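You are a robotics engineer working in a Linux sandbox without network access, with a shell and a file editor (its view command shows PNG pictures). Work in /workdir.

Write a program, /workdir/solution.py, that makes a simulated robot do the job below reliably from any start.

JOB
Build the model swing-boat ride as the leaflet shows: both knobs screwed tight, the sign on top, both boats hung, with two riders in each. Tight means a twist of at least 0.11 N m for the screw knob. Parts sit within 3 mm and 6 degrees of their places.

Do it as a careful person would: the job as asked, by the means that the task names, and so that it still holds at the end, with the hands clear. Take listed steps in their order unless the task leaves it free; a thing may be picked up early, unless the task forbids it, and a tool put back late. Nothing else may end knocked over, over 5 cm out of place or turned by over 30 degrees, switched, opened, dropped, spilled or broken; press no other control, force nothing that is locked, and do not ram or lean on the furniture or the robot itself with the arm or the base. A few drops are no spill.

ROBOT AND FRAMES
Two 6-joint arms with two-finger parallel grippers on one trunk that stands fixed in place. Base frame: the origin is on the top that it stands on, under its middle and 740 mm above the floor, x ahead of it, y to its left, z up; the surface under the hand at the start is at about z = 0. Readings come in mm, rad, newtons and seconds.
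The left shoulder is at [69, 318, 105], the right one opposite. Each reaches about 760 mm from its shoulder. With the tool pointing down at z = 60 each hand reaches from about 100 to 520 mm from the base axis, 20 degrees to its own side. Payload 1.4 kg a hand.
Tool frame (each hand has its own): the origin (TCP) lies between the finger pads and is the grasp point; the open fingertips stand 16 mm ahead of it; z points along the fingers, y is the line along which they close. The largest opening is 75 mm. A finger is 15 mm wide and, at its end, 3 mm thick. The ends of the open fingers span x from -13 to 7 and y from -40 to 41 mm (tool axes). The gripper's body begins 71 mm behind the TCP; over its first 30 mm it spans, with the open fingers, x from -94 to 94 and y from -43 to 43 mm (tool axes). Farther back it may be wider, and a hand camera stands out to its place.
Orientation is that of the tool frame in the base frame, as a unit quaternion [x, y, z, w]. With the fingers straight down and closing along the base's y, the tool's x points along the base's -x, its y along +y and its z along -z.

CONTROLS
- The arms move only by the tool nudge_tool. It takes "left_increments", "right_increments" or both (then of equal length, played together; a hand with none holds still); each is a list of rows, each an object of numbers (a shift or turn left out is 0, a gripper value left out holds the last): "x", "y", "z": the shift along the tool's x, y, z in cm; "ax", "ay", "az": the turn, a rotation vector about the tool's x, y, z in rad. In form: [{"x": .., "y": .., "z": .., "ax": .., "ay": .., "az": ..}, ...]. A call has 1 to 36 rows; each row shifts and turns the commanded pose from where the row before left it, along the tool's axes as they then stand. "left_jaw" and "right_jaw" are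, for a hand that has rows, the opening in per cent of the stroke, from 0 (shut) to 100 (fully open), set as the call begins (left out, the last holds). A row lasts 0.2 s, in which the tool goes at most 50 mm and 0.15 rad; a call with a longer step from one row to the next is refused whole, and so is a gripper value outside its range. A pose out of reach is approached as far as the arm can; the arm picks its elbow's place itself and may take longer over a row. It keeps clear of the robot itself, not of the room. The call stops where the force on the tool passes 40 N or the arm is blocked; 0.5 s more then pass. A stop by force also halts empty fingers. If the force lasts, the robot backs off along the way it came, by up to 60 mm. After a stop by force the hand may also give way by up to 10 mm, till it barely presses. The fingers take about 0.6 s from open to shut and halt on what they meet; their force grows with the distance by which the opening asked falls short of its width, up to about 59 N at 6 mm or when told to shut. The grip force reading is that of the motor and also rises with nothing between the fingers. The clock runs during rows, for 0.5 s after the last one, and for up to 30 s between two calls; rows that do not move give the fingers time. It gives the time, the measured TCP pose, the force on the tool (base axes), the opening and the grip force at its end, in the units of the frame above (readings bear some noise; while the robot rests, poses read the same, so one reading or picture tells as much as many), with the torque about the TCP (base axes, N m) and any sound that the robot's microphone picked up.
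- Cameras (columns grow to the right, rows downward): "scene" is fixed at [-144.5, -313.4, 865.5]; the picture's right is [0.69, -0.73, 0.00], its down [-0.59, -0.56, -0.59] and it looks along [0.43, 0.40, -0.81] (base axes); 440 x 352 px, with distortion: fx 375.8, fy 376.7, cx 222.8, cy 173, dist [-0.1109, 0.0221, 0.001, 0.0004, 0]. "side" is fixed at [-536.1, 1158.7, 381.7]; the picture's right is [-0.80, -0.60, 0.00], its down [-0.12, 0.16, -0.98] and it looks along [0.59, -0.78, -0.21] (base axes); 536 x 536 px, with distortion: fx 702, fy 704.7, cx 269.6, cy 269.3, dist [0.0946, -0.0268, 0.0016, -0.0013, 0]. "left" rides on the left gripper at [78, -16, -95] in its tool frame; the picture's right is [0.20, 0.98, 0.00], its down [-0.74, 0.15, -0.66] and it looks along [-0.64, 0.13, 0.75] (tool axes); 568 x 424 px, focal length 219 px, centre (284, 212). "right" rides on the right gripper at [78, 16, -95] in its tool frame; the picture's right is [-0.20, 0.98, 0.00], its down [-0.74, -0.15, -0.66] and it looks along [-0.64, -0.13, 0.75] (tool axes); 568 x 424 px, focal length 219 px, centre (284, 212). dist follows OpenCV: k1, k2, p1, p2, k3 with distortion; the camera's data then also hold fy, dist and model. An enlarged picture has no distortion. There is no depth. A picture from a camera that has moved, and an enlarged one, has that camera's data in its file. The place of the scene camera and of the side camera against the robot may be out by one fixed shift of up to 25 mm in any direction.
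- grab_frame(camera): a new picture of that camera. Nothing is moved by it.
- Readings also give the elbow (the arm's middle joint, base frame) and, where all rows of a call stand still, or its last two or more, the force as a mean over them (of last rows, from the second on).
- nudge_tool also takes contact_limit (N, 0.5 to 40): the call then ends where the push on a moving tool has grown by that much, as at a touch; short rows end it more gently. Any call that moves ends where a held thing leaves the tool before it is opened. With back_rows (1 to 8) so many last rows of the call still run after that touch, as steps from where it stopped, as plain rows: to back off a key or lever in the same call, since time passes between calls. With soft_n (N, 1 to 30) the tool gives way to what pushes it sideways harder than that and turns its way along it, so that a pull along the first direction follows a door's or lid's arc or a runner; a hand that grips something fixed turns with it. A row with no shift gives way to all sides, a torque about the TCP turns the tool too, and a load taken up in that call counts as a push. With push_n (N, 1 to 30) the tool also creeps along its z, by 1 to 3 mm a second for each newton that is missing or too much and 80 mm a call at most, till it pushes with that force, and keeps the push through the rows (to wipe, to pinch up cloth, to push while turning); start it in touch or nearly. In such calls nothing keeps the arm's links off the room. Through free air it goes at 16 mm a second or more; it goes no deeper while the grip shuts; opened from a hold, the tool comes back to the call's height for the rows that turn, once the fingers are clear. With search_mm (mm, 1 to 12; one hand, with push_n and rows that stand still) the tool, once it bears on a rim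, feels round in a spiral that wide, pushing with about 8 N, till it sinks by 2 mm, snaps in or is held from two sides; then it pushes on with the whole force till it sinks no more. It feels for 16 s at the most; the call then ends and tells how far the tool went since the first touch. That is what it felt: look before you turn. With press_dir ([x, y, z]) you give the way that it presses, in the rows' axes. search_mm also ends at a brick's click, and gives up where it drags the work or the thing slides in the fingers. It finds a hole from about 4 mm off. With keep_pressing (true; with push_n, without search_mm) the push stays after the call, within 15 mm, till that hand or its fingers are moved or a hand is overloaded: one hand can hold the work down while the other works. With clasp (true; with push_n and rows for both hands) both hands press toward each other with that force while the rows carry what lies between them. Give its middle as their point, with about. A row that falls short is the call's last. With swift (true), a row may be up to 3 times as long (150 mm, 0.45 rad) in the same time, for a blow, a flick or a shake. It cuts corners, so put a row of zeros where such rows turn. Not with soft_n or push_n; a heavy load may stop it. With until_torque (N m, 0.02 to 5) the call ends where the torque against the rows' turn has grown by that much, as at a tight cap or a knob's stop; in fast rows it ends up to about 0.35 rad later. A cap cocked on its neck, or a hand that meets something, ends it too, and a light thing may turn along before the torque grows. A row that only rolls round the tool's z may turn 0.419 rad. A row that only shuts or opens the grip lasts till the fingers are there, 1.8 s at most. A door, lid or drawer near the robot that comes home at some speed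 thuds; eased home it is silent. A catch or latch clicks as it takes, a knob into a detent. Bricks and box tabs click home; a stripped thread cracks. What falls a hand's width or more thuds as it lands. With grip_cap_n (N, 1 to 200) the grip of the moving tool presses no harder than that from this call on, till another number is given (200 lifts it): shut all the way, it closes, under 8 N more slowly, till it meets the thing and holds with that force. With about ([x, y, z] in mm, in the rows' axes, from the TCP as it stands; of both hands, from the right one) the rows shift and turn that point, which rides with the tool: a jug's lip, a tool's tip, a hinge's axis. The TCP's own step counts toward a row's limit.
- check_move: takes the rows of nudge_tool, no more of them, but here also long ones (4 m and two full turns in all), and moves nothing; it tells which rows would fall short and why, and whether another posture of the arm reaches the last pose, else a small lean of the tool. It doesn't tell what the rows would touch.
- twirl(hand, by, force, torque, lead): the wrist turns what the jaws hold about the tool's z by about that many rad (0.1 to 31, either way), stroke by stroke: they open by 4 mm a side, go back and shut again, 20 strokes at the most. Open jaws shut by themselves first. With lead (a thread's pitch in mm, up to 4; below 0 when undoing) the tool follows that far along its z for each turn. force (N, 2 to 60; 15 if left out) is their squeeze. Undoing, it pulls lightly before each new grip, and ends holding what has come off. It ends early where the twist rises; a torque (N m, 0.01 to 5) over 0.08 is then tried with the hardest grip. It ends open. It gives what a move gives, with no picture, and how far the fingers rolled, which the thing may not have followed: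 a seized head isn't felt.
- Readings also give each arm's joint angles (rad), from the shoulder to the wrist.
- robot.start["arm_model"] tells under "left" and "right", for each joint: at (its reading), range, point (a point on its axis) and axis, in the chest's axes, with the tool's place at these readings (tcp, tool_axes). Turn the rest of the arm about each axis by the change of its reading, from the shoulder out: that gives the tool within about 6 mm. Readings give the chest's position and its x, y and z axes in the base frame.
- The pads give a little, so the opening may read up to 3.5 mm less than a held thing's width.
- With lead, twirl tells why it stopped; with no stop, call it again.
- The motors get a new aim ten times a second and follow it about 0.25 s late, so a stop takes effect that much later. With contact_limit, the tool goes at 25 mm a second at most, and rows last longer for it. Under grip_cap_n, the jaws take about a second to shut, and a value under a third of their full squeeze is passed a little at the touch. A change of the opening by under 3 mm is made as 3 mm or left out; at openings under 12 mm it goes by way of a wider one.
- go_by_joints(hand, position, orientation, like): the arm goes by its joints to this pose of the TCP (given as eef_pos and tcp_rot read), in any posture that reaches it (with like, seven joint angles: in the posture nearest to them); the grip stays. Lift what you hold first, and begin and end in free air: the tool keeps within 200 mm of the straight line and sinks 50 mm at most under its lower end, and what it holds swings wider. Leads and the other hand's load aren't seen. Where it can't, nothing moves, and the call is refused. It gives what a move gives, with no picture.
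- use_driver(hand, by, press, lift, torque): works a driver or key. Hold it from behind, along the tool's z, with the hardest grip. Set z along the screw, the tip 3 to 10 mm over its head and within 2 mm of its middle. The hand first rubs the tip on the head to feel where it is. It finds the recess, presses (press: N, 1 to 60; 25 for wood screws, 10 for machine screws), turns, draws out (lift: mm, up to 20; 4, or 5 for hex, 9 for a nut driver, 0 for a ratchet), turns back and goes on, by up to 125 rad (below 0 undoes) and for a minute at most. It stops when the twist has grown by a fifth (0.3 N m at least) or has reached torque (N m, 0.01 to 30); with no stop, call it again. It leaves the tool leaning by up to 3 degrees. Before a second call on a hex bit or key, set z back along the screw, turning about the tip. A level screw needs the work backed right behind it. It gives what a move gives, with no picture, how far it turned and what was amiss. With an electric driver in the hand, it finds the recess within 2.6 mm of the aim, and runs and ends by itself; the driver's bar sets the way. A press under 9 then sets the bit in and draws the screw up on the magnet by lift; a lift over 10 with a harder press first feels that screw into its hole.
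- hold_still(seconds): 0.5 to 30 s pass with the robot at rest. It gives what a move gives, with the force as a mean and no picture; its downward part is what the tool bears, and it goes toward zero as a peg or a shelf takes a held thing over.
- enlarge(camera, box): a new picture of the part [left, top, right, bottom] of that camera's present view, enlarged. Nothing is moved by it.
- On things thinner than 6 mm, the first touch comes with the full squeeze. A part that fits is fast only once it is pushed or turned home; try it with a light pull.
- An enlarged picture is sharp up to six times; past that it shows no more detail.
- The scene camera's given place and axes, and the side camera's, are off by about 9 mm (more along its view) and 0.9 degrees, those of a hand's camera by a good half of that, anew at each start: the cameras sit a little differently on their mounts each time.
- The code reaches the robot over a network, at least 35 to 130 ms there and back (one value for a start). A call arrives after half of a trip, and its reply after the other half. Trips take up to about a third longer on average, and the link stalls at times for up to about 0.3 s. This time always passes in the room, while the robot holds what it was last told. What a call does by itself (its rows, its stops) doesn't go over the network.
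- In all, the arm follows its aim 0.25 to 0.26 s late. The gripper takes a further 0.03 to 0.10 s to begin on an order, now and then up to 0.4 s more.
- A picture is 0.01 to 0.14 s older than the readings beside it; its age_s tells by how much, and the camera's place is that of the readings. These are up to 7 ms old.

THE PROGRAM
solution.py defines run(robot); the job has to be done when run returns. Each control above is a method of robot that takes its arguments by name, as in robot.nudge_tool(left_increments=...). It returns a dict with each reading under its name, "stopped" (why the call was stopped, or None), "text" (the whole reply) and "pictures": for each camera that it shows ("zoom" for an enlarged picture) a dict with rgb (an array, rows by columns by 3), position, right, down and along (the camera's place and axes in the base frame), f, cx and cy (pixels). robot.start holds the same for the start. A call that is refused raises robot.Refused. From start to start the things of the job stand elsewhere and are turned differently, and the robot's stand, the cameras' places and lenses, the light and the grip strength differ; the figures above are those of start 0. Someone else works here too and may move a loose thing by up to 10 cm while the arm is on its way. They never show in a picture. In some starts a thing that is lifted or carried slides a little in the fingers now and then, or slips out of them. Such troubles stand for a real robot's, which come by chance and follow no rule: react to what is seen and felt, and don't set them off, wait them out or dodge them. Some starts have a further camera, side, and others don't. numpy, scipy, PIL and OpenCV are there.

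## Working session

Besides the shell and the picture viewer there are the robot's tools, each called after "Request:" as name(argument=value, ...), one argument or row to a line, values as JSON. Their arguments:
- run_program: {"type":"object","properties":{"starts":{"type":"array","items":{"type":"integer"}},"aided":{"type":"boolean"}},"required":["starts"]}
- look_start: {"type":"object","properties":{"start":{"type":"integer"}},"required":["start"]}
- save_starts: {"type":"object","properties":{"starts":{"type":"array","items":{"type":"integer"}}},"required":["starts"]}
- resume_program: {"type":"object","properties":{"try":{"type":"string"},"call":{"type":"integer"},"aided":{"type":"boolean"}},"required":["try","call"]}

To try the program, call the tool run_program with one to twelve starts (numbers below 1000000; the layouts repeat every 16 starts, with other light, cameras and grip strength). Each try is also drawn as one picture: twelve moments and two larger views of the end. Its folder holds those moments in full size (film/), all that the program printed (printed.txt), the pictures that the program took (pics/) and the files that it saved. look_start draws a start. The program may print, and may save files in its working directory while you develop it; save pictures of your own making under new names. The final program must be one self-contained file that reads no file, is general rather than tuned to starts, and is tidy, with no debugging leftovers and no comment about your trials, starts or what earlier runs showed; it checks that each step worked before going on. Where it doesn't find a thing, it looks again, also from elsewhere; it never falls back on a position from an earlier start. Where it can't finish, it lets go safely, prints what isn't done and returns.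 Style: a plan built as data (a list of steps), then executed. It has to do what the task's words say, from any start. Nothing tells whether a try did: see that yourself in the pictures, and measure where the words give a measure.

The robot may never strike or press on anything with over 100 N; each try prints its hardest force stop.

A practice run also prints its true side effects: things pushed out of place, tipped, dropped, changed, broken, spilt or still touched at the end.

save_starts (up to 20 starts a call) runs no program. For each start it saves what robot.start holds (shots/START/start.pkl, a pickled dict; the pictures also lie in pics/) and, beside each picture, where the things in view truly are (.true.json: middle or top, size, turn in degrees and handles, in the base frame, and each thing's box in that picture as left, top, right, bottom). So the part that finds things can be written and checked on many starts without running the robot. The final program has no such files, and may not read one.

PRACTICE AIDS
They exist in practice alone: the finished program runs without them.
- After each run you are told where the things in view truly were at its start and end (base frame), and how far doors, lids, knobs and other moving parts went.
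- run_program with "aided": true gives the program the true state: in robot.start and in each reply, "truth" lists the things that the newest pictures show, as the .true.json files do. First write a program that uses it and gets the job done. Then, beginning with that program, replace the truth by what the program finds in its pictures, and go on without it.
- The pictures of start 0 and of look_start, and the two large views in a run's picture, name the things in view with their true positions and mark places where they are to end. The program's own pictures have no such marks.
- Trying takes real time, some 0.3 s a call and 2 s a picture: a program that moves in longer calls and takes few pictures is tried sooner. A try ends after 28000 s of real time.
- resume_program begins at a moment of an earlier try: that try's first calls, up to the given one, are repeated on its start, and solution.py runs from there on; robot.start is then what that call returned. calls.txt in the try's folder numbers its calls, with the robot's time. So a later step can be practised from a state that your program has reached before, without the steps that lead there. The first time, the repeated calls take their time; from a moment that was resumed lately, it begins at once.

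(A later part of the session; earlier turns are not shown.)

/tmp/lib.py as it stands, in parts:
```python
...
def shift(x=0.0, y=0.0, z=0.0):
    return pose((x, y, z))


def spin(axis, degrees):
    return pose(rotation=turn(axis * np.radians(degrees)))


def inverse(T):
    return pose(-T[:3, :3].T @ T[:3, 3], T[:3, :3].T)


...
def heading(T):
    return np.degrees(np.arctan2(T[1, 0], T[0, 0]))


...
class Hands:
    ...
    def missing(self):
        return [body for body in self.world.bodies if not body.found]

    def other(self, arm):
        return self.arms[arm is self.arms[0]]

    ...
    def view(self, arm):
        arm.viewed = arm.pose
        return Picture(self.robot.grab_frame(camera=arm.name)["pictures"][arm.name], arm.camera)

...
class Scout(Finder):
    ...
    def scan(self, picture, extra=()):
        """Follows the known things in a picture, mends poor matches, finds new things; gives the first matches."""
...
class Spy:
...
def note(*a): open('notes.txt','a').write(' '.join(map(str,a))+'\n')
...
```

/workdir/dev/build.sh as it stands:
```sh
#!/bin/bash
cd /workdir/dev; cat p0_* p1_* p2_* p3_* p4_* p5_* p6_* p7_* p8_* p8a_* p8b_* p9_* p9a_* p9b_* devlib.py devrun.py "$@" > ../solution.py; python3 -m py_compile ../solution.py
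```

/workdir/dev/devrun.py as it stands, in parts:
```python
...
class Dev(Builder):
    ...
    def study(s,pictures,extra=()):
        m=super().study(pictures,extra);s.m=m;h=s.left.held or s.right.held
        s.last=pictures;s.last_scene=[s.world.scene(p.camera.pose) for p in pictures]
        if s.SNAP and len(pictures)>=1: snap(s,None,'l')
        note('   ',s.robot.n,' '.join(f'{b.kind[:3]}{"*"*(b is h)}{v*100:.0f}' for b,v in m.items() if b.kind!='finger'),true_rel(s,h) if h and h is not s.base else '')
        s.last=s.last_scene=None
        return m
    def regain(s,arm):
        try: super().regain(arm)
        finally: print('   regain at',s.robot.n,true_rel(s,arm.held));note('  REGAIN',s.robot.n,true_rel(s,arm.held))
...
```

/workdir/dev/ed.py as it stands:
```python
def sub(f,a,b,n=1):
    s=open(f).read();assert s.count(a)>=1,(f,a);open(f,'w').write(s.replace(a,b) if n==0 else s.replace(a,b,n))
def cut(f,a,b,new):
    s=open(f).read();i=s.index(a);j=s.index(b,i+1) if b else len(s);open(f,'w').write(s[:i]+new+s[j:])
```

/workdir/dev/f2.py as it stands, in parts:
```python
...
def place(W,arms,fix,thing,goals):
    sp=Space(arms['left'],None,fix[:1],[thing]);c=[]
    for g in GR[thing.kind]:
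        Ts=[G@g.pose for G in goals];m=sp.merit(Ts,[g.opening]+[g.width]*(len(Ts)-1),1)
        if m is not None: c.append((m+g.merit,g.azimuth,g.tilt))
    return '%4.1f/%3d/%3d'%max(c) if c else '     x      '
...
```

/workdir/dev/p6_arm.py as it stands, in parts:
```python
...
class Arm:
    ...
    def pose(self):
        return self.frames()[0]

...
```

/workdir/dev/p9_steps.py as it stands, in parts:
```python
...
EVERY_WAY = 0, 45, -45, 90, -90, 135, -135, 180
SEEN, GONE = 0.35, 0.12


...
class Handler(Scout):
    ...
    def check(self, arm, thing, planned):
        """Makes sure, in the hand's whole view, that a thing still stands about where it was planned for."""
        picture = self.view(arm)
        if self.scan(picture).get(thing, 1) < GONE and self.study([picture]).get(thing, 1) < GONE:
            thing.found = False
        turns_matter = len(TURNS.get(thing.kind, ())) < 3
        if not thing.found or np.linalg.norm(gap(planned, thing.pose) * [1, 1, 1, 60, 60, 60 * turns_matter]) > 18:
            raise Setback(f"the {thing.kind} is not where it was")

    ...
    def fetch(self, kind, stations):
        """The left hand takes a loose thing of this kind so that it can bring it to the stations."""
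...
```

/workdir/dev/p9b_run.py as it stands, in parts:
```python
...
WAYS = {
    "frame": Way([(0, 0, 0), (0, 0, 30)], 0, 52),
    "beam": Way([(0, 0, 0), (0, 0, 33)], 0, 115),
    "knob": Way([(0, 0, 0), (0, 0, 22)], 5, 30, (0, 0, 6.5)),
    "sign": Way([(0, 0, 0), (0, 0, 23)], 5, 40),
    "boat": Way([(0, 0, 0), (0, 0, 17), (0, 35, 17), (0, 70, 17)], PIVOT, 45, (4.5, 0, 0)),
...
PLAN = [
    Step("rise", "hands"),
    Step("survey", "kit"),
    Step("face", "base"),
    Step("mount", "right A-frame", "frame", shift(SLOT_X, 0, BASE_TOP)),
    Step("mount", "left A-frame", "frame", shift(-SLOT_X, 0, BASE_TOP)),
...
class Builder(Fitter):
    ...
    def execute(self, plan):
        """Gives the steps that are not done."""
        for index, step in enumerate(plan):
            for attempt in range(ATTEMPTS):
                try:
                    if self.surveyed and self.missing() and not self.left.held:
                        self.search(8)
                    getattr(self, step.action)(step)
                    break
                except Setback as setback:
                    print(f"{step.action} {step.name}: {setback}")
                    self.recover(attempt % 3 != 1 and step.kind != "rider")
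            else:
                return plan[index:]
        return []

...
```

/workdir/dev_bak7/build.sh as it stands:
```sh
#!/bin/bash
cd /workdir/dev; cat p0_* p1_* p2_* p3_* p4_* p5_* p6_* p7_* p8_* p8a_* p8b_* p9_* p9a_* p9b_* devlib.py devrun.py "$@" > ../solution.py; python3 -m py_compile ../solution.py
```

View /tmp/m.png

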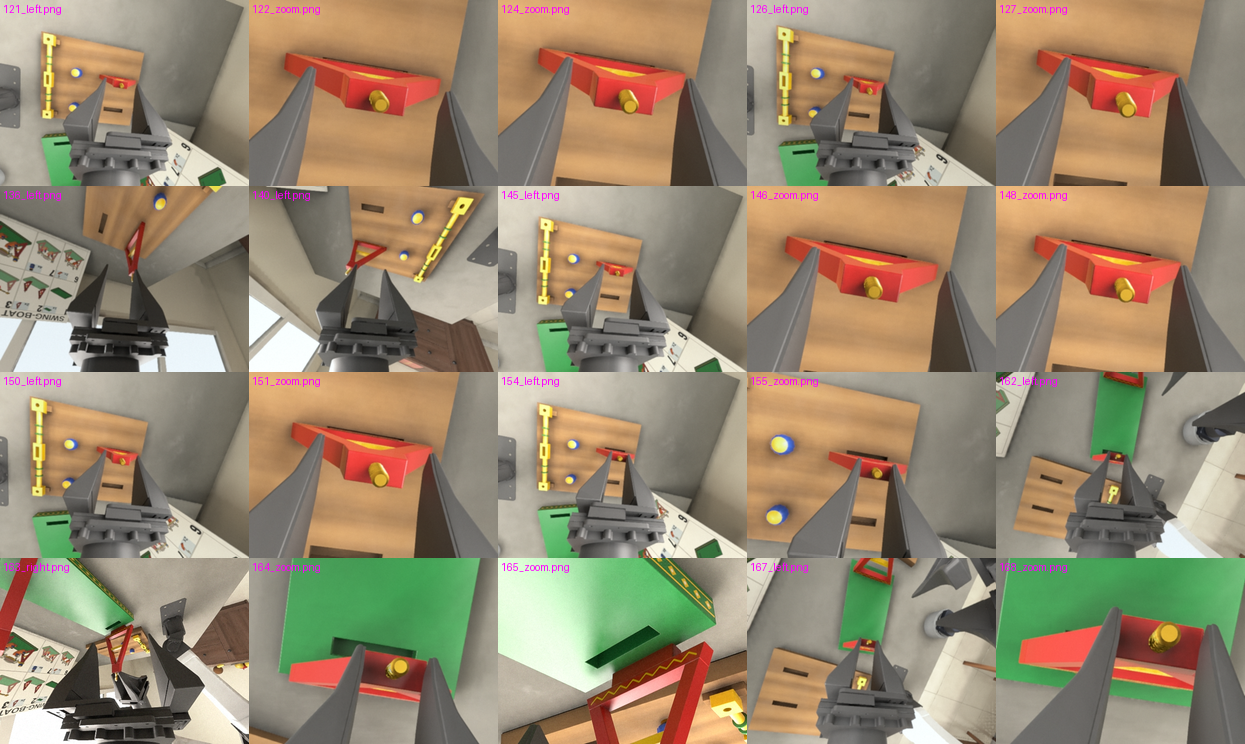

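```bash
cd /workdir/dev; cat > /tmp/e.py <<'EOF'
from ed import *
sub('p9_steps.py','''        picture = self.view(arm)
        if self.scan(picture).get(thing, 1) < GONE and self.study([picture]).get(thing, 1) < GONE:
            thing.found = False
''','''        picture, least = self.view(arm), UNMOVED if thing is self.base else GONE
        if self.scan(picture).get(thing, 1) < least:
            second = self.view(self.other(arm))
            self.scan(second)
            thing.found = thing.found and self.study([picture, second]).get(thing, 1) > least
''')
sub('p9_steps.py','''SEEN, GONE = 0.35, 0.12
''','''# Shares of a thing's outline that match. A base that is shifted along one of its edges still matches there.
UNMOVED, SEEN, GONE = 0.55, 0.35, 0.12
''')
sub('p9b_run.py','''if self.surveyed and self.missing() and not self.left.held:''','''if self.surveyed and self.missing() and not (self.left.held and self.base.found):''')
sub('devrun.py','''    def regain(s,arm):''','''    def check(s,arm,thing,planned):
        note('  check',s.robot.n,thing.kind);super().check(arm,thing,planned)
    def regain(s,arm):''')
EOF
PYTHONPATH=. python3 /tmp/e.py; cat > x30.py <<'EOF'
class D2(Dev):
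    fool=None
    def travel(s,arm,T):
        if s.fool is not None and arm is s.left and s.when(s):
            P=s.base.pose;s.base.local=s.base.local@s.fool;s.fool=None
            if not arm.held: T=s.base.pose@inverse(P)@T
            print('fooled at',s.robot.n)
        super().travel(arm,T)
def berr(B):
    t=[t for t in B.robot.truth if t['name']=='ride base'];return t and (np.round(np.array(t[0]['centre'][:2])-B.base.pose[:2,3]),round(t[0]['yaw']-heading(B.base.pose)))
def run(robot):
    S=Spy(robot);B=D2(S);B.execute(PLAN[:2])
    k=int(robot.start['left_eef_pos'][0]*10)%4
    B.base.local=B.base.local@[shift(0,40),shift(0,-25),shift(35,0),shift(-14,8)@spin(Z,6)][k]
    print(k,len(B.execute(PLAN[2:3])),S.n,berr(B))
    st=PLAN[3];B.fetch('frame',[B.base.pose@st.place@shift(*o) for o in WAYS['frame'].stations])
    B.base.local=B.base.local@[shift(0,-30),shift(45,0),shift(0,18),shift(-60,30)@spin(Z,15)][k]
    print(len(B.execute(PLAN[3:4])),S.n,berr(B))
EOF
./build.sh x30.py
```

```text
(no output)
```

Request:
run_program(
  starts=[13,1,6,10,4,12],
  aided=true,
)

```text
start 13: the program ran to its end; ended at 163 s after 99 calls; force stops 0; side effects: none; picture: runs/066_start13/film.png
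truly, at the start (base frame, mm): ride base middle [272.0, 217.0, 11.0], turned -113.0 degrees; a-frame middle [355.0, 548.0, 91.0], turned -95.0 degrees; a-frame middle [346.0, 448.0, 91.0], turned -95.0 degrees; cross beam middle [168.0, 534.0, 34.0], turned -95.0 degrees; swing boat middle [350.0, 5.0, 88.0], turned -90.0 degrees; swing boat middle [350.0, -95.0, 88.0], turned -90.0 degrees; rider doll middle [180.0, 20.0, 39.0], turned -90.0 degrees; rider doll middle [180.0, -35.0, 39.0], turned -90.0 degrees; rider doll middle [180.0, -90.0, 39.0], turned -90.0 degrees; rider doll middle [180.0, -145.0, 39.0], turned -90.0 degrees; ride sign middle [245.0, -65.0, 33.0], turned -90.0 degrees; screw knob middle [240.0, 558.0, 34.0], turned -95.0 degrees; screw knob middle [232.0, 458.0, 34.0], turned -95.0 degrees; swing-boat ride leaflet middle [554.0, 228.0, 133.0], turned -87.0 degrees; frame board middle [277.0, 524.0, 14.0], turned -95.0 degrees; boat board middle [280.0, -65.0, 10.0], turned -90.0 degrees
truly, at the end (base frame, mm): ride base middle [287.0, 208.0, 11.0], turned -56.0 degrees; a-frame middle [355.0, 548.0, 91.0], turned -95.0 degrees; a-frame middle [342.0, 125.0, 93.0], turned 124.0 degrees; cross beam middle [168.0, 534.0, 34.0], turned -95.0 degrees; swing boat middle [350.0, 5.0, 88.0], turned -90.0 degrees; swing boat middle [350.0, -95.0, 88.0], turned -90.0 degrees; rider doll middle [180.0, 20.0, 39.0], turned -90.0 degrees; rider doll middle [180.0, -35.0, 39.0], turned -90.0 degrees; rider doll middle [180.0, -90.0, 39.0], turned -90.0 degrees; rider doll middle [180.0, -145.0, 39.0], turned -90.0 degrees; ride sign middle [245.0, -65.0, 33.0], turned -90.0 degrees; screw knob middle [240.0, 558.0, 34.0], turned -95.0 degrees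; screw knob middle [232.0, 458.0, 34.0], turned -95.0 degrees; boat board middle [280.0, -65.0, 10.0], turned -90.0 degrees; swing-boat ride leaflet middle [554.0, 228.0, 133.0], turned -87.0 degrees; frame board middle [277.0, 524.0, 14.0], turned -95.0 degrees
face base: the base is not where it was
   recover at 28
0 0 46 (array([-3.,  2.]), 0)
mount right A-frame: the base is not where it was
   recover at 66
0 99 (array([-5.,  3.]), 1)

start 1: the program ran to its end; ended at 223 s after 134 calls; force stops 0; side effects: none; picture: runs/066_start1/film.png
truly, at the start (base frame, mm): ride base middle [274.0, 270.0, 11.0], turned -81.0 degrees; a-frame middle [329.0, 589.0, 91.0], turned -87.0 degrees; a-frame middle [334.0, 490.0, 91.0], turned -87.0 degrees; cross beam middle [146.0, 550.0, 34.0], turned -87.0 degrees; swing boat middle [350.0, 55.0, 88.0], turned -90.0 degrees; swing boat middle [350.0, -45.0, 88.0], turned -90.0 degrees; rider doll middle [180.0, 70.0, 39.0], turned -90.0 degrees; rider doll middle [180.0, 15.0, 39.0], turned -90.0 degrees; rider doll middle [180.0, -40.0, 39.0], turned -90.0 degrees; rider doll middle [180.0, -95.0, 39.0], turned -90.0 degrees; ride sign middle [245.0, -15.0, 33.0], turned -90.0 degrees; screw knob middle [214.0, 584.0, 34.0], turned -87.0 degrees; screw knob middle [219.0, 484.0, 34.0], turned -87.0 degrees; swing-boat ride leaflet middle [545.0, 254.0, 133.0], turned -91.0 degrees; frame board middle [256.0, 556.0, 14.0], turned -87.0 degrees; boat board middle [280.0, -15.0, 10.0], turned -90.0 degrees
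truly, at the end (base frame, mm): ride base middle [284.0, 261.0, 11.0], turned -46.0 degrees; a-frame middle [329.0, 589.0, 91.0], turned -87.0 degrees; a-frame middle [353.0, 190.0, 93.0], turned 135.0 degrees; cross beam middle [146.0, 550.0, 34.0], turned -87.0 degrees; swing boat middle [350.0, 55.0, 88.0], turned -90.0 degrees; swing boat middle [350.0, -45.0, 88.0], turned -90.0 degrees; rider doll middle [180.0, 70.0, 39.0], turned -90.0 degrees; rider doll middle [180.0, 15.0, 39.0], turned -90.0 degrees; rider doll middle [180.0, -40.0, 39.0], turned -90.0 degrees; rider doll middle [180.0, -95.0, 39.0], turned -90.0 degrees; ride sign middle [245.0, -15.0, 33.0], turned -90.0 degrees; screw knob middle [214.0, 584.0, 34.0], turned -87.0 degrees; screw knob middle [219.0, 484.0, 34.0], turned -87.0 degrees; boat board middle [280.0, -15.0, 10.0], turned -90.0 degrees; swing-boat ride leaflet middle [545.0, 254.0, 133.0], turned -91.0 degrees; frame board middle [256.0, 556.0, 14.0], turned -87.0 degrees
face base: the base is not where it was
   recover at 47
1 0 83 (array([8., 0.]), -1)
mount right A-frame: the base is not where it was
   recover at 104
0 134 (array([10., -2.]), -2)

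start 6: the program ran to its end; ended at 179 s after 104 calls; force stops 0; side effects: none; picture: runs/066_start6/film.png
truly, at the start (base frame, mm): ride base middle [263.0, 163.0, 11.0], turned -107.0 degrees; a-frame middle [395.0, 508.0, 91.0], turned -84.0 degrees; a-frame middle [406.0, 409.0, 91.0], turned -84.0 degrees; cross beam middle [214.0, 458.0, 34.0], turned -84.0 degrees; swing boat middle [395.0, -78.0, 88.0], turned -86.0 degrees; swing boat middle [402.0, -177.0, 88.0], turned -86.0 degrees; rider doll middle [225.0, -74.0, 39.0], turned -86.0 degrees; rider doll middle [229.0, -129.0, 39.0], turned -86.0 degrees; rider doll middle [232.0, -184.0, 39.0], turned -86.0 degrees; rider doll middle [236.0, -239.0, 39.0], turned -86.0 degrees; ride sign middle [295.0, -155.0, 33.0], turned -86.0 degrees; screw knob middle [280.0, 495.0, 34.0], turned -84.0 degrees; screw knob middle [292.0, 396.0, 34.0], turned -84.0 degrees; boat board middle [330.0, -152.0, 10.0], turned -86.0 degrees; frame board middle [323.0, 470.0, 14.0], turned -84.0 degrees
truly, at the end (base frame, mm): ride base middle [252.0, 133.0, 11.0], turned -73.0 degrees; a-frame middle [395.0, 508.0, 91.0], turned -84.0 degrees; a-frame middle [280.0, 38.0, 93.0], turned -73.0 degrees; cross beam middle [214.0, 458.0, 34.0], turned -84.0 degrees; swing boat middle [395.0, -78.0, 88.0], turned -86.0 degrees; swing boat middle [402.0, -177.0, 88.0], turned -86.0 degrees; rider doll middle [225.0, -74.0, 39.0], turned -86.0 degrees; rider doll middle [229.0, -129.0, 39.0], turned -86.0 degrees; rider doll middle [232.0, -184.0, 39.0], turned -86.0 degrees; rider doll middle [236.0, -239.0, 39.0], turned -86.0 degrees; ride sign middle [295.0, -155.0, 33.0], turned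 -86.0 degrees; screw knob middle [280.0, 495.0, 34.0], turned -84.0 degrees; screw knob middle [292.0, 396.0, 34.0], turned -84.0 degrees; boat board middle [330.0, -152.0, 10.0], turned -86.0 degrees; swing-boat ride leaflet middle [612.0, 145.0, 133.0], turned -90.0 degrees
face base: the base is not where it was
   recover at 31
2 0 49 (array([-16.,   5.]), 0)
mount right A-frame: the base is not where it was
   recover at 71
0 104 (array([-18.,   6.]), 1)

start 10: the program ran to its end; ended at 379 s after 245 calls; force stops 0; side effects: none; picture: runs/066_start10/film.png
truly, at the start (base frame, mm): ride base middle [325.0, 275.0, 11.0], turned -72.0 degrees; a-frame middle [383.0, 621.0, 91.0], turned -80.0 degrees; a-frame middle [400.0, 523.0, 91.0], turned -80.0 degrees; cross beam middle [206.0, 560.0, 34.0], turned -80.0 degrees; swing boat middle [400.0, 55.0, 88.0], turned -90.0 degrees; swing boat middle [400.0, -45.0, 88.0], turned -90.0 degrees; rider doll middle [230.0, 70.0, 39.0], turned -90.0 degrees; rider doll middle [230.0, 15.0, 39.0], turned -90.0 degrees; rider doll middle [230.0, -40.0, 39.0], turned -90.0 degrees; rider doll middle [230.0, -95.0, 39.0], turned -90.0 degrees; ride sign middle [295.0, -15.0, 33.0], turned -90.0 degrees; screw knob middle [270.0, 602.0, 34.0], turned -80.0 degrees; screw knob middle [287.0, 503.0, 34.0], turned -80.0 degrees; swing-boat ride leaflet middle [603.0, 264.0, 133.0], turned -89.0 degrees; boat board middle [330.0, -15.0, 10.0], turned -90.0 degrees; frame board middle [315.0, 579.0, 14.0], turned -80.0 degrees
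truly, at the end (base frame, mm): ride base middle [330.0, 271.0, 11.0], turned -38.0 degrees; a-frame middle [409.0, 210.0, 93.0], turned 143.0 degrees; a-frame middle [146.0, 741.0, 85.0], turned -56.0 degrees; cross beam middle [206.0, 560.0, 34.0], turned -80.0 degrees; swing boat middle [400.0, 55.0, 88.0], turned -90.0 degrees; swing boat middle [400.0, -45.0, 88.0], turned -90.0 degrees; rider doll middle [230.0, 70.0, 39.0], turned -90.0 degrees; rider doll middle [230.0, 15.0, 39.0], turned -90.0 degrees; rider doll middle [230.0, -40.0, 39.0], turned -90.0 degrees; rider doll middle [230.0, -95.0, 39.0], turned -90.0 degrees; ride sign middle [295.0, -15.0, 33.0], turned -90.0 degrees; screw knob middle [270.0, 602.0, 34.0], turned -80.0 degrees; screw knob middle [287.0, 503.0, 34.0], turned -80.0 degrees; boat board middle [330.0, -15.0, 10.0], turned -90.0 degrees; swing-boat ride leaflet middle [603.0, 264.0, 133.0], turned -89.0 degrees; frame board middle [315.0, 579.0, 14.0], turned -80.0 degrees
face base: the base is not where it was
   recover at 38
3 0 55 (array([-4.,  5.]), 0)
mount right A-frame: the frame does not go into its slot
   recover at 131
mount right A-frame: the frame does not go into its slot
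   recover at 180
mount right A-frame: the base is not where it was
   recover at 212
0 245 (array([-0.,  7.]), 1)

start 4: the program ran to its end; ended at 209 s after 120 calls; force stops 0; side effects: none; picture: runs/066_start4/film.png
truly, at the start (base frame, mm): ride base middle [285.0, 182.0, 11.0], turned -89.0 degrees; a-frame middle [368.0, 519.0, 91.0], turned -77.0 degrees; a-frame middle [390.0, 422.0, 91.0], turned -77.0 degrees; cross beam middle [194.0, 447.0, 34.0], turned -77.0 degrees; swing boat middle [399.0, -34.0, 88.0], turned -93.0 degrees; swing boat middle [394.0, -134.0, 88.0], turned -93.0 degrees; rider doll middle [230.0, -11.0, 39.0], turned -93.0 degrees; rider doll middle [227.0, -66.0, 39.0], turned -93.0 degrees; rider doll middle [225.0, -121.0, 39.0], turned -93.0 degrees; rider doll middle [222.0, -176.0, 39.0], turned -93.0 degrees; ride sign middle [291.0, -99.0, 33.0], turned -93.0 degrees; screw knob middle [256.0, 493.0, 34.0], turned -77.0 degrees; screw knob middle [279.0, 395.0, 34.0], turned -77.0 degrees; frame board middle [301.0, 473.0, 14.0], turned -77.0 degrees; boat board middle [326.0, -101.0, 10.0], turned -93.0 degrees
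truly, at the end (base frame, mm): ride base middle [293.0, 181.0, 11.0], turned -56.0 degrees; a-frame middle [368.0, 519.0, 91.0], turned -77.0 degrees; a-frame middle [348.0, 97.0, 93.0], turned -56.0 degrees; cross beam middle [194.0, 447.0, 34.0], turned -77.0 degrees; swing boat middle [399.0, -34.0, 88.0], turned -93.0 degrees; swing boat middle [394.0, -134.0, 88.0], turned -93.0 degrees; rider doll middle [230.0, -11.0, 39.0], turned -93.0 degrees; rider doll middle [227.0, -66.0, 39.0], turned -93.0 degrees; rider doll middle [225.0, -121.0, 39.0], turned -93.0 degrees; rider doll middle [222.0, -176.0, 39.0], turned -93.0 degrees; ride sign middle [291.0, -99.0, 33.0], turned -93.0 degrees; screw knob middle [256.0, 493.0, 34.0], turned -77.0 degrees; screw knob middle [279.0, 395.0, 34.0], turned -77.0 degrees; boat board middle [326.0, -101.0, 10.0], turned -93.0 degrees; swing-boat ride leaflet middle [608.0, 202.0, 133.0], turned -89.0 degrees; frame board middle [301.0, 473.0, 14.0], turned -77.0 degrees
3 0 61 (array([-13.,  10.]), 3)
mount right A-frame: the base is not where it was
   recover at 81
0 120 (array([-16.,   9.]), 3)

start 12: the program ran to its end; ended at 260 s after 137 calls; force stops 0; side effects: none; picture: runs/066_start12/film.png
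truly, at the start (base frame, mm): ride base middle [329.0, 139.0, 11.0], turned -96.0 degrees; a-frame middle [392.0, 474.0, 91.0], turned -81.0 degrees; a-frame middle [406.0, 376.0, 91.0], turned -81.0 degrees; cross beam middle [213.0, 417.0, 34.0], turned -81.0 degrees; swing boat middle [397.0, -86.0, 88.0], turned -89.0 degrees; swing boat middle [399.0, -186.0, 88.0], turned -89.0 degrees; rider doll middle [227.0, -75.0, 39.0], turned -89.0 degrees; rider doll middle [228.0, -130.0, 39.0], turned -89.0 degrees; rider doll middle [229.0, -185.0, 39.0], turned -89.0 degrees; rider doll middle [231.0, -240.0, 39.0], turned -89.0 degrees; ride sign middle [294.0, -158.0, 33.0], turned -89.0 degrees; screw knob middle [278.0, 457.0, 34.0], turned -81.0 degrees; screw knob middle [293.0, 359.0, 34.0], turned -81.0 degrees; boat board middle [329.0, -158.0, 10.0], turned -89.0 degrees; frame board middle [322.0, 434.0, 14.0], turned -81.0 degrees; swing-boat ride leaflet middle [598.0, 91.0, 133.0], turned -92.0 degrees
truly, at the end (base frame, mm): ride base middle [297.0, 141.0, 11.0], turned -66.0 degrees; a-frame middle [392.0, 474.0, 91.0], turned -81.0 degrees; a-frame middle [337.0, 49.0, 93.0], turned -66.0 degrees; cross beam middle [213.0, 417.0, 34.0], turned -81.0 degrees; swing boat middle [397.0, -86.0, 88.0], turned -89.0 degrees; swing boat middle [399.0, -186.0, 88.0], turned -89.0 degrees; rider doll middle [227.0, -75.0, 39.0], turned -89.0 degrees; rider doll middle [228.0, -130.0, 39.0], turned -89.0 degrees; rider doll middle [229.0, -185.0, 39.0], turned -89.0 degrees; rider doll middle [231.0, -240.0, 39.0], turned -89.0 degrees; ride sign middle [294.0, -158.0, 33.0], turned -89.0 degrees; screw knob middle [278.0, 457.0, 34.0], turned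 -81.0 degrees; screw knob middle [293.0, 359.0, 34.0], turned -81.0 degrees; boat board middle [329.0, -158.0, 10.0], turned -89.0 degrees; swing-boat ride leaflet middle [598.0, 91.0, 133.0], turned -92.0 degrees; frame board middle [322.0, 434.0, 14.0], turned -81.0 degrees
1 0 84 (array([-4.,  0.]), 1)
mount right A-frame: the base is not where it was
   recover at 106
0 137 (array([-4.,  1.]), 1)
```

```bash
cd /workdir/runs; for s in 10 4 12; do echo == $s; awk '/STEP base/{f=1} f' 066_start$s/notes.txt | sed 's/\(bas[0-9*]*\).*/\1/; s/true-est.*//' | tr -s ' ' | cut -c1-60 | head -$([ $s = 10 ] && echo 48 || echo 32) | tr '\n' ';'; echo; done
```

```text
== 10
STEP bas; grasp 32 left bas; check 36 bas; 37 bas5; adopt 37 bas; adopt 37 bas; 38 bas93; 38 bas96; RECOVER 38; grasp 38 left bas; check 40 bas; 41 bas98; 42 bas95; 44 bas90; 47 bas91; width 18.4; 53 bas95; 55 bas97; grasp 55 left frame [414. 522. 20.] 180 45 27; check 58 frame; 59 boa85 fra49 fra1 bea79 kno94 kno100 ; 60 bas97; 60 boa91 fra79 fra93 bea76 kno91 kno87 bas96; 61 boa98 fra97 fra100 bea62 kno63 ; 64 boa98 fra96 fra93 kno100 ; 67 boa98 fra96 fra91 bea69 kno97 kno100 ; width 26.6; 71 boa86 fra89 fra*93 bea80 kno98 kno99 ;STEP right A-frame 71 113; check 75 bas; 76 boa97 fra*92 boa99 boa82 ; 79 bas0; ways 4 [(-1, -1), (-1, 1), (1, -1), (1, 1)]; 83 bas0; off 84 [-2.3 -2.5 11.1]; off 84 [-2.3 -2.5 11.1]; off 85 [-5.5 -4. 14.4]; off 85 [-5.5 -4. 14.4]; off 85 [-5.5 -4. 14.4]; off 85 [-5.5 -4. 14.4]; 89 bas0; off 95 [-2.7 -3. 11.9]; off 95 [-2.7 -3. 11.9]; off 95 [-2.7 -3. 11.9]; off 95 [-2.7 -3. 11.9]; 99 fra*88 bas0; off 101 [-2.9 0.9 11. ]; off 101 [-2.9 0.9 11. ];
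== 4
STEP bas; grasp 40 left bas; check 44 bas; 45 bas4; adopt 45 bas; 46 bas99; 46 bas99; 47 bas100; 51 bas99; 53 bas100; width 18.4; 59 bas88; 61 bas99; grasp 61 left frame [415. 408. 20.] 90 30 11.6; check 64 frame; 65 boa98 fra76 fra82 ; 66 boa100 fra93 ; 68 boa100 fra85 ; 71 boa100 fra75 fra81 ; width 11.0; 75 boa98 fra75 fra*83 ;STEP right A-frame 75 132; check 79 bas; 80 bas0; 81 bas1; 81 bas0; RECOVER 81; 84 boa99 boa100 fra78 fra*89 bea100 boa89 boa88 kno100 rid9; adopt 84 bas; 87 bas96; check 93 bas; 94 bas100;
== 12
STEP bas; 59 bas40; adopt 59 bas; adopt 59 beam [272. 124. 36.] 0 False [ 0. 0. -0.] 0 ; adopt 59 beam [356. 112. 36.] 0 False [ 0. 0. -0.] 0 ; adopt 59 beam [372. 196. 36.] 0 False [ 0. 0. -0.] 0 ; 62 bas100; adopt 62 beam [224. 424. 34.] 0 True [223. 421. 34.] 0 ; 65 bas99; grasp 65 left bas; check 69 bas; 70 bas99; 71 bas99; 73 bas92; 76 bas92; width 18.3; 82 bas95; 84 bas99; grasp 84 left frame [416. 374. 20.] 90 40 11.6; check 87 frame; 88 boa99 fra61 fra77 ; 89 fra84 ; 91 fra74 ; 94 boa97 fra55 fra79 ; width 11.1; 98 boa96 fra*82 fra77 ;STEP right A-frame 98 172; check 104 bas; 105 bas46; 106 bas25; 106 bas36; RECOVER 106;
```

```bash
cd /workdir/dev; ls; wc -l p*.py; cat final.sh build.sh; cat p9_steps.py
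```

```text
b1.py
build.sh
bundle.py
c1.py
c10.py
c2.py
c3.py
c4.py
c5.py
c6.py
c7.py
c8.py
c9.py
d1.py
d2.py
d3.py
devlib.py
devrun.py
dry.py
dryall.sh
e1.py
e2.py
e3.py
e4.py
e5.py
ed.py
f1.py
f2.py
final.sh
g.py
g1.py
h1.py
h10.py
h11.py
h12.py
h13.py
h14.py
h15.py
h16.py
h17.py
h18.py
h19.py
h2.py
h20.py
h21.py
h3.py
h4.py
h5.py
h6.py
h7.py
h8.py
h9.py
i1.py
i2.py
i3.py
i4.py
i5.py
i6.py
j1.py
j2.py
k1.py
k2.py
k3.py
kin.py
ld.py
lp.py
m1.py
map.py
meas.py
meas2.py
mont.py
off.py
p0_head.py
p1_geom.py
p2_vision.py
p3_kin.py
p4_parts.py
p5_track.py
p6_arm.py
p7_plan.py
p8_act.py
p8a_find.py
p8b_scout.py
p9_steps.py
p9a_build.py
p9b_run.py
shapes_dev.py
t1.py
t2.py
t3.py
x1.py
x10.py
x11.py
x12.py
x13.py
x14.py
x15.py
x16.py
x17.py
x18.py
x19.py
x2.py
x20.py
x21.py
x22.py
x23.py
x24.py
x25.py
x26.py
x27.py
x28.py
x29.py
x3.py
x30.py
x4.py
x5.py
x6.py
x7.py
x8.py
x9.py
xj.py
xlib.py
    11 p0_head.py
   164 p1_geom.py
   139 p2_vision.py
    84 p3_kin.py
    72 p4_parts.py
   146 p5_track.py
   148 p6_arm.py
   164 p7_plan.py
   128 p8_act.py
   190 p8a_find.py
   148 p8b_scout.py
   273 p9_steps.py
   251 p9a_build.py
   204 p9b_run.py
  2122 total
#!/bin/bash
cd /workdir/dev; cat p0_* p1_* p2_* p3_* p4_* p5_* p6_* p7_* p8_* p8a_* p8b_* p9_* p9a_* p9b_* > ../solution.py; python3 -m py_compile ../solution.py
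#!/bin/bash
cd /workdir/dev; cat p0_* p1_* p2_* p3_* p4_* p5_* p6_* p7_* p8_* p8a_* p8b_* p9_* p9a_* p9b_* devlib.py devrun.py "$@" > ../solution.py; python3 -m py_compile ../solution.py


# ---------------------------------------------------------------- handling the parts

IN_HAND = spread(0.8, 0.3, 0.8, 0.5, 0.6, 0.5)
CREEP = spread(0.8, 0.12, 0.8, 0.25, 0.7, 0.25)
SLID = spread(2.5, 0.2, 2.5, 0.5, 3.5, 0.5)
TURNS = {"frame": (0, 180), "beam": (0, 180), "sign": (0,), "boat": (0,), "knob": ALL_ROUND, "rider": ALL_ROUND}
EVERY_WAY = 0, 45, -45, 90, -90, 135, -135, 180
# Shares of a thing's outline that match. A base that is shifted along one of its edges still matches there.
UNMOVED, SEEN, GONE = 0.55, 0.35, 0.12


def upright(T, height):
    return shift(*T[:2, 3], height) @ spin(Z, heading(T))


class Handler(Scout):
    """Picks things up and lets them go."""

    def look(self, arms, point, radius):
        """Looks closely at a spot; a camera that has moved far also takes in its whole view."""
        pictures = [self.view(arm) for arm in arms
                    if np.linalg.norm(gap(arm.viewed, arm.pose) * [1, 1, 1, 200, 200, 200]) > 25]
        return self.study(pictures + [self.zoom(arm, point, radius) for arm in arms])

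    def watch(self, point, radius, shaken=0.0, slide=CREEP):
        """Looks with both hands at a spot, after a move in which the held thing may have slid or touched."""
        arm = self.left
        if arm.held:
            arm.held.loosen(slide * (0.5 + 2 * shaken), arm.pose)
        if shaken:
            arm.forget(0.2 * shaken)
            self.base.loosen(STANDING * shaken)
        match = self.look(self.arms, point, radius)
        if arm.held and arm.held.kind != "rider" and match.get(arm.held, 1) < SEEN:
            self.regain(arm)
        return match

    def regain(self, arm):
        """Finds the held thing again after it has swivelled between the pads."""
        thing, world, fits = arm.held, self.world, []
        pictures = [self.view(each) for each in self.arms]
        middle = apply(thing.pose, thing.shape.middle)
        pictures += [self.zoom(each, middle, thing.shape.radius + 15) for each in self.arms]
        start, pads = world.save(), arm.pose @ shift(z=8)
        for angle in sorted(range(-40, 41, 8), key=abs):
            world.restore(start)
            thing.put(arm, pads @ spin(Y, angle) @ inverse(pads) @ thing.pose, SLID, pads)
            fits.append((world.fit(pictures, [thing]).get(thing, 0), world.save()))
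            if fits[-1][0] > 2 * SEEN:
                break
        match, fitted = max(fits, key=lambda fit: fit[0])
        world.restore(fitted if match > SEEN else start)
        if match <= SEEN:
            raise Setback(f"the {thing.kind} is not seen in the hand")

    def ends(self, arm, thing, stations, kind=None):
        """The merit of each grip with which the arm can have the thing at the stations and let go at the first."""
        space, merits = self.space(arm, [thing], True), {}
        for grip in grips_for(HOLDS[kind or thing.kind]):
            widths = [grip.release] + [grip.width] * (len(stations) - 1)
            merit = space.merit([T @ grip.pose for T in stations], widths, 1.0)
            if merit is not None:
                merits[grip.hold, grip.azimuth, grip.tilt] = merit
        return merits

    def choose(self, arm, thing, T, ends):
        """The best grip for taking the thing from the pose T to one of the ends; None if there is none."""
        space, rated = self.space(arm, [thing], True), {}
        for grip in grips_for(dict.fromkeys(hold for hold, _, _ in ends)):
            keys = [(grip.hold, (grip.azimuth + turned) % 360, grip.tilt) for turned in TURNS[thing.kind]]
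            if any(key in ends for key in keys):
                merit = space.merit([shift(z=up) @ T @ grip.pose for up in (0, grip.hover)], [grip.opening] * 2, 1.0)
                if merit is not None:
                    rated[grip] = merit + grip.merit + max(ends[key] for key in keys if key in ends)
        return max(rated, key=rated.get, default=None)

    def turned(self, arm, stations):
        """The turn about its own axis in which the held thing is best brought to the stations."""
        space, rated = self.space(arm, [arm.held], True), {}
        for width in (arm.grip.release, arm.width):
            for turned in TURNS[arm.held.kind]:
                poses = [T @ spin(Z, turned) @ inverse(arm.held.local) for T in stations]
                merit = space.merit(poses, [width] + [arm.width] * (len(poses) - 1), 0.4)
                if merit is not None:
                    rated[turned] = merit
            if rated:
                return spin(Z, max(rated, key=rated.get))
        raise Setback(f"the {arm.held.kind} can't be brought to its place as it is held")

    def check(self, arm, thing, planned):
        """Makes sure, in the hand's whole view, that a thing still stands about where it was planned for."""
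        picture, least = self.view(arm), UNMOVED if thing is self.base else GONE
        if self.scan(picture).get(thing, 1) < least:
            second = self.view(self.other(arm))
            self.scan(second)
            thing.found = thing.found and self.study([picture, second]).get(thing, 1) > least
        turns_matter = len(TURNS.get(thing.kind, ())) < 3
        if not thing.found or np.linalg.norm(gap(planned, thing.pose) * [1, 1, 1, 60, 60, 60 * turns_matter]) > 18:
            raise Setback(f"the {thing.kind} is not where it was")

    def reach(self, arm, thing, grip):
        """Brings the open fingers round the thing from above, making sure that it is still there."""
        over = lambda height: shift(z=height) @ thing.pose @ grip.pose
        hover, planned = grip.hover, thing.pose
        self.make_way(arm, [over(hover), over(0)])
        if arm.width > grip.opening + 4:
            self.jaw(arm, grip.opening)
        self.travel(arm, over(hover))
        self.jaw(arm, grip.opening)
        self.check(arm, thing, planned)
        for height, lower in ((hover, hover / 3), (hover / 3, 0), (0, 0)):
            if self.look([arm], apply(thing.pose, grip.point), 40).get(thing, 0) < SEEN:
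                self.check(arm, thing, planned)
            if np.linalg.norm(gap(arm.pose, over(height))[:3]) > (4 if height else 1.5):
                self.glide(arm, over(height))
            if height:
                self.glide(arm, over(lower))

    def grasp(self, arm, thing, grip):
        self.reach(arm, thing, grip)
        self.jaw(arm, 0)
        if not grip.width - 4 < arm.width < grip.width + 2:
            self.jaw(arm, grip.opening)
            thing.found = False
            raise Setback(f"the fingers missed the {thing.kind}")
        off = apply(inverse(arm.pose) @ thing.pose, grip.point)[1]
        thing.put(arm, arm.pose @ shift(y=-off) @ inverse(arm.pose) @ thing.pose, IN_HAND, arm.pose)
        arm.held, arm.grip = thing, grip

    def pick(self, arm, thing, grip):
        self.grasp(arm, thing, grip)
        space, lifts = self.space(arm), [shift(z=grip.hover * part) @ arm.pose for part in (1, 0.5, 0.2)]
        self.glide(arm, max(lifts, key=lambda T: space.hand_room(T, arm.width, 0.5)), 4)
        thing.loosen(SLID * 0.6, arm.pose)
        self.look([arm], apply(thing.pose, thing.shape.middle), thing.shape.radius)

    def carry(self, arm, T, pace=6.0, free=True):
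        """Takes the held thing straight to a pose nearby."""
        self.glide(arm, T @ inverse(arm.held.local), pace, free)

    def lean_to(self, arm, *poses, pace=2.5):
        """Aims the held thing at these poses in turn; it stays behind where it meets something."""
        self.follow(arm, [arm.joints_near(T @ inverse(arm.held.local)) for T in poses], pace, False)

    def settle(self, arm, T, point, tolerance, tries=5):
        """Brings the held thing to a pose, till its point is within the tolerance (mm across, mm up, degrees)."""
        for _ in range(tries):
            miss = apply(arm.held.pose, point) - apply(T, point)
            turned = np.degrees(gap(T, arm.held.pose)[5])
            if np.all(abs(np.r_[np.linalg.norm(miss[:2]), miss[2], turned]) < tolerance):
                break
            self.carry(arm, T)

    def stir(self, arm, T, force, sway, twist):
        """Pushes the held thing down toward a pose while it sways (mm) and twists (degrees) less and less."""
        lead, commands = arm.lead(-force * Z, T[:3, 3]), []
        for row in range(30):
            size, phase = min(1, (row + 1) / 3, (29 - row) / 12), 2 * np.pi * row
            stirred = T @ shift(size * sway * np.sin(phase / 7), size * sway * np.sin(phase / 9.5))
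            q = arm.joints_near(stirred @ spin(Z, size * twist * np.sin(phase / 8.2)) @ inverse(arm.held.local))
            commands.append(q + lead * min(1, (row + 2) / 18))
        self.send(arm, commands)

    def let_go(self, arm, parent, T, doubt):
        """Stops pushing and opens the fingers; the thing is then taken to stand at T, on this parent."""
        self.send(arm, [(arm.command + arm.q) / 2, arm.q])
        arm.held.put(parent, T, doubt)
        arm.held = None
        self.jaw(arm, arm.grip.release)

    def withdraw(self, arm):
        """Takes the open fingers clear of what they stand round."""
        space, T = self.space(arm), arm.pose

        def worth(end):
            rooms = [space.room(arm.joints_for(between(T, end, k / 4)), arm.width, 14) for k in range(1, 5)]
            return 3 * min(rooms) + sum(rooms) - 10 * np.linalg.norm(gap(T, end)[3:])

        ends = [shift(z=up) @ T @ shift(z=-back) @ spin(Y, -tilt)
                for up, back in ((0, 38), (18, 26), (30, 12), (38, 0), (-8, 38)) for tilt in (0, 8, 16, -8)]
        self.glide(arm, max(ends, key=worth))

    def free_spots(self, thing, arms, stride=1, turns=(0,), rest=np.eye(4)):
        """Poses at which a thing can rest by itself, those that lie best for these arms first."""
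        cells, corners = grid(20, ((160, 500), AREA[1])), apply(rest, thing.shape.corners)
        rest = pose(-np.r_[apply(rest, thing.shape.middle)[:2], corners[:, 2].min()]) @ rest
        outward = [cells - arm.kin.points[0, :2] for arm in arms]
        cost = sum((np.linalg.norm(way, axis=1) - 380) ** 2 for way in outward)
        plain = min(self.things("board"), key=lambda board: board.pose[1, 3], default=None)
        others = [(body.shape, body.pose) for body in self.things() if body not in (thing, plain)] + self.fixtures[1:]
        for k, turned in itertools.product(np.argsort(cost)[::stride], turns):
            facing = np.degrees(np.mean([np.arctan2(*way[k, ::-1]) for way in outward]))
            T = shift(*cells[k]) @ spin(Z, facing - 90 + turned) @ rest
            footprint = apply(T, thing.shape.corners)[:, :2] + circle(6, 4)[:, None]
            floors = self.floor(footprint.reshape(-1, 2))
            T = shift(z=floors[0]) @ T
            if np.ptp(floors) == 0 and all(apart(*other, thing.shape, T, 40) >= 40 for other in others):
                yield T

    def stand(self, arm, T):
        """Sets the held thing down at a pose."""
        thing, T = arm.held, T @ self.turned(arm, [T, shift(z=25) @ T])
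        self.make_way(arm, [T @ inverse(thing.local)])
        self.travel(arm, shift(z=25) @ T @ inverse(thing.local))
        thing.loosen(SLID, arm.pose)
        for height in (7, -1.5):
            self.look([arm], T[:3, 3] + 15 * Z, 60)
            self.carry(arm, shift(z=height) @ T, 3, height > 0)
        if fallen(thing):
            self.let_go(arm, None, thing.pose, spread(2, 2, 2, 3, 3, 3))
        else:
            self.let_go(arm, None, upright(thing.pose, T[2, 3]), STANDING * 2.5)
        self.withdraw(arm)
        self.scan(self.view(arm))

    def put_down(self, arm):
        for T in itertools.islice(self.free_spots(arm.held, [arm], 3, EVERY_WAY), 120):
            with contextlib.suppress(Setback):
                if arm.held:
                    self.stand(arm, T)

    def abandon(self, arm):
        """Lowers the held thing where it is till it touches something, and lets it go."""
        height = apply(arm.held.pose, arm.held.shape.corners)[:, 2].min()
        with contextlib.suppress(Setback):
            lowering = [arm.joints_near(shift(z=-height * k / 8) @ arm.pose) for k in range(1, 9)]
            self.send(arm, lowering, contact_limit=12)
        self.let_go(arm, None, arm.held.pose, STANDING)
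        self.withdraw(arm)

    def transfer(self, arm, thing, spots):
        """The arm sets a thing down at the first of these poses that it can; tells whether there was one."""
        kind = "fallen boat" if fallen(thing) else "awkward beam" if thing.kind == "beam" else thing.kind
        for T in spots if self.ends(arm, thing, [thing.pose], kind) else ():
            grip = self.choose(arm, thing, thing.pose, self.ends(arm, thing, [T, shift(z=25) @ T], kind))
            if grip:
                self.pick(arm, thing, grip)
                self.stand(arm, T)
                return True
        return False

    def relay(self, thing, ends):
        """Stands a thing where the left hand can take it; a fallen boat may first have to be brought into the open."""
        spots = lambda count, *options: itertools.islice(self.free_spots(thing, self.arms, *options), count)
        handy = lambda T: self.choose(self.left, thing, T, ends)
        stages = [filter(handy, spots(40)), filter(handy, spots(160, 5, EVERY_WAY))]
        if fallen(thing):
            stages += [spots(160, 5, EVERY_WAY), spots(80, 5, EVERY_WAY, LYING @ spin(Z, 180 * (thing.pose[2, 0] > 0)))]
        return any(self.transfer(arm, thing, poses)
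                   for stage in stages for arm, poses in zip(self.arms[::-1], itertools.tee(stage)))

    def fetch(self, kind, stations):
        """The left hand takes a loose thing of this kind so that it can bring it to the stations."""
        loose = sorted((thing for thing in self.things(kind) if thing.parent is None),
                       key=lambda thing: np.linalg.norm(gap(thing.pose, stations[0])[:3]))
        if not loose:
            raise Setback(f"no loose {kind} is found")
        ends = self.ends(self.left, loose[0], stations)
        if not ends:
            raise Setback(f"the place of the {kind} is out of reach")
        for _ in range(4):
            loose = [thing for thing in loose if thing.found]
            if any(self.relay(thing, ends) for thing in loose if fallen(thing)):
                continue
            for thing in loose:
                grip = self.choose(self.left, thing, thing.pose, ends)
                if grip:
                    return self.pick(self.left, thing, grip)
            if not any(self.relay(thing, ends) for thing in loose if not fallen(thing)):
                break
        raise Setback(f"no hand can take the {kind}")
```

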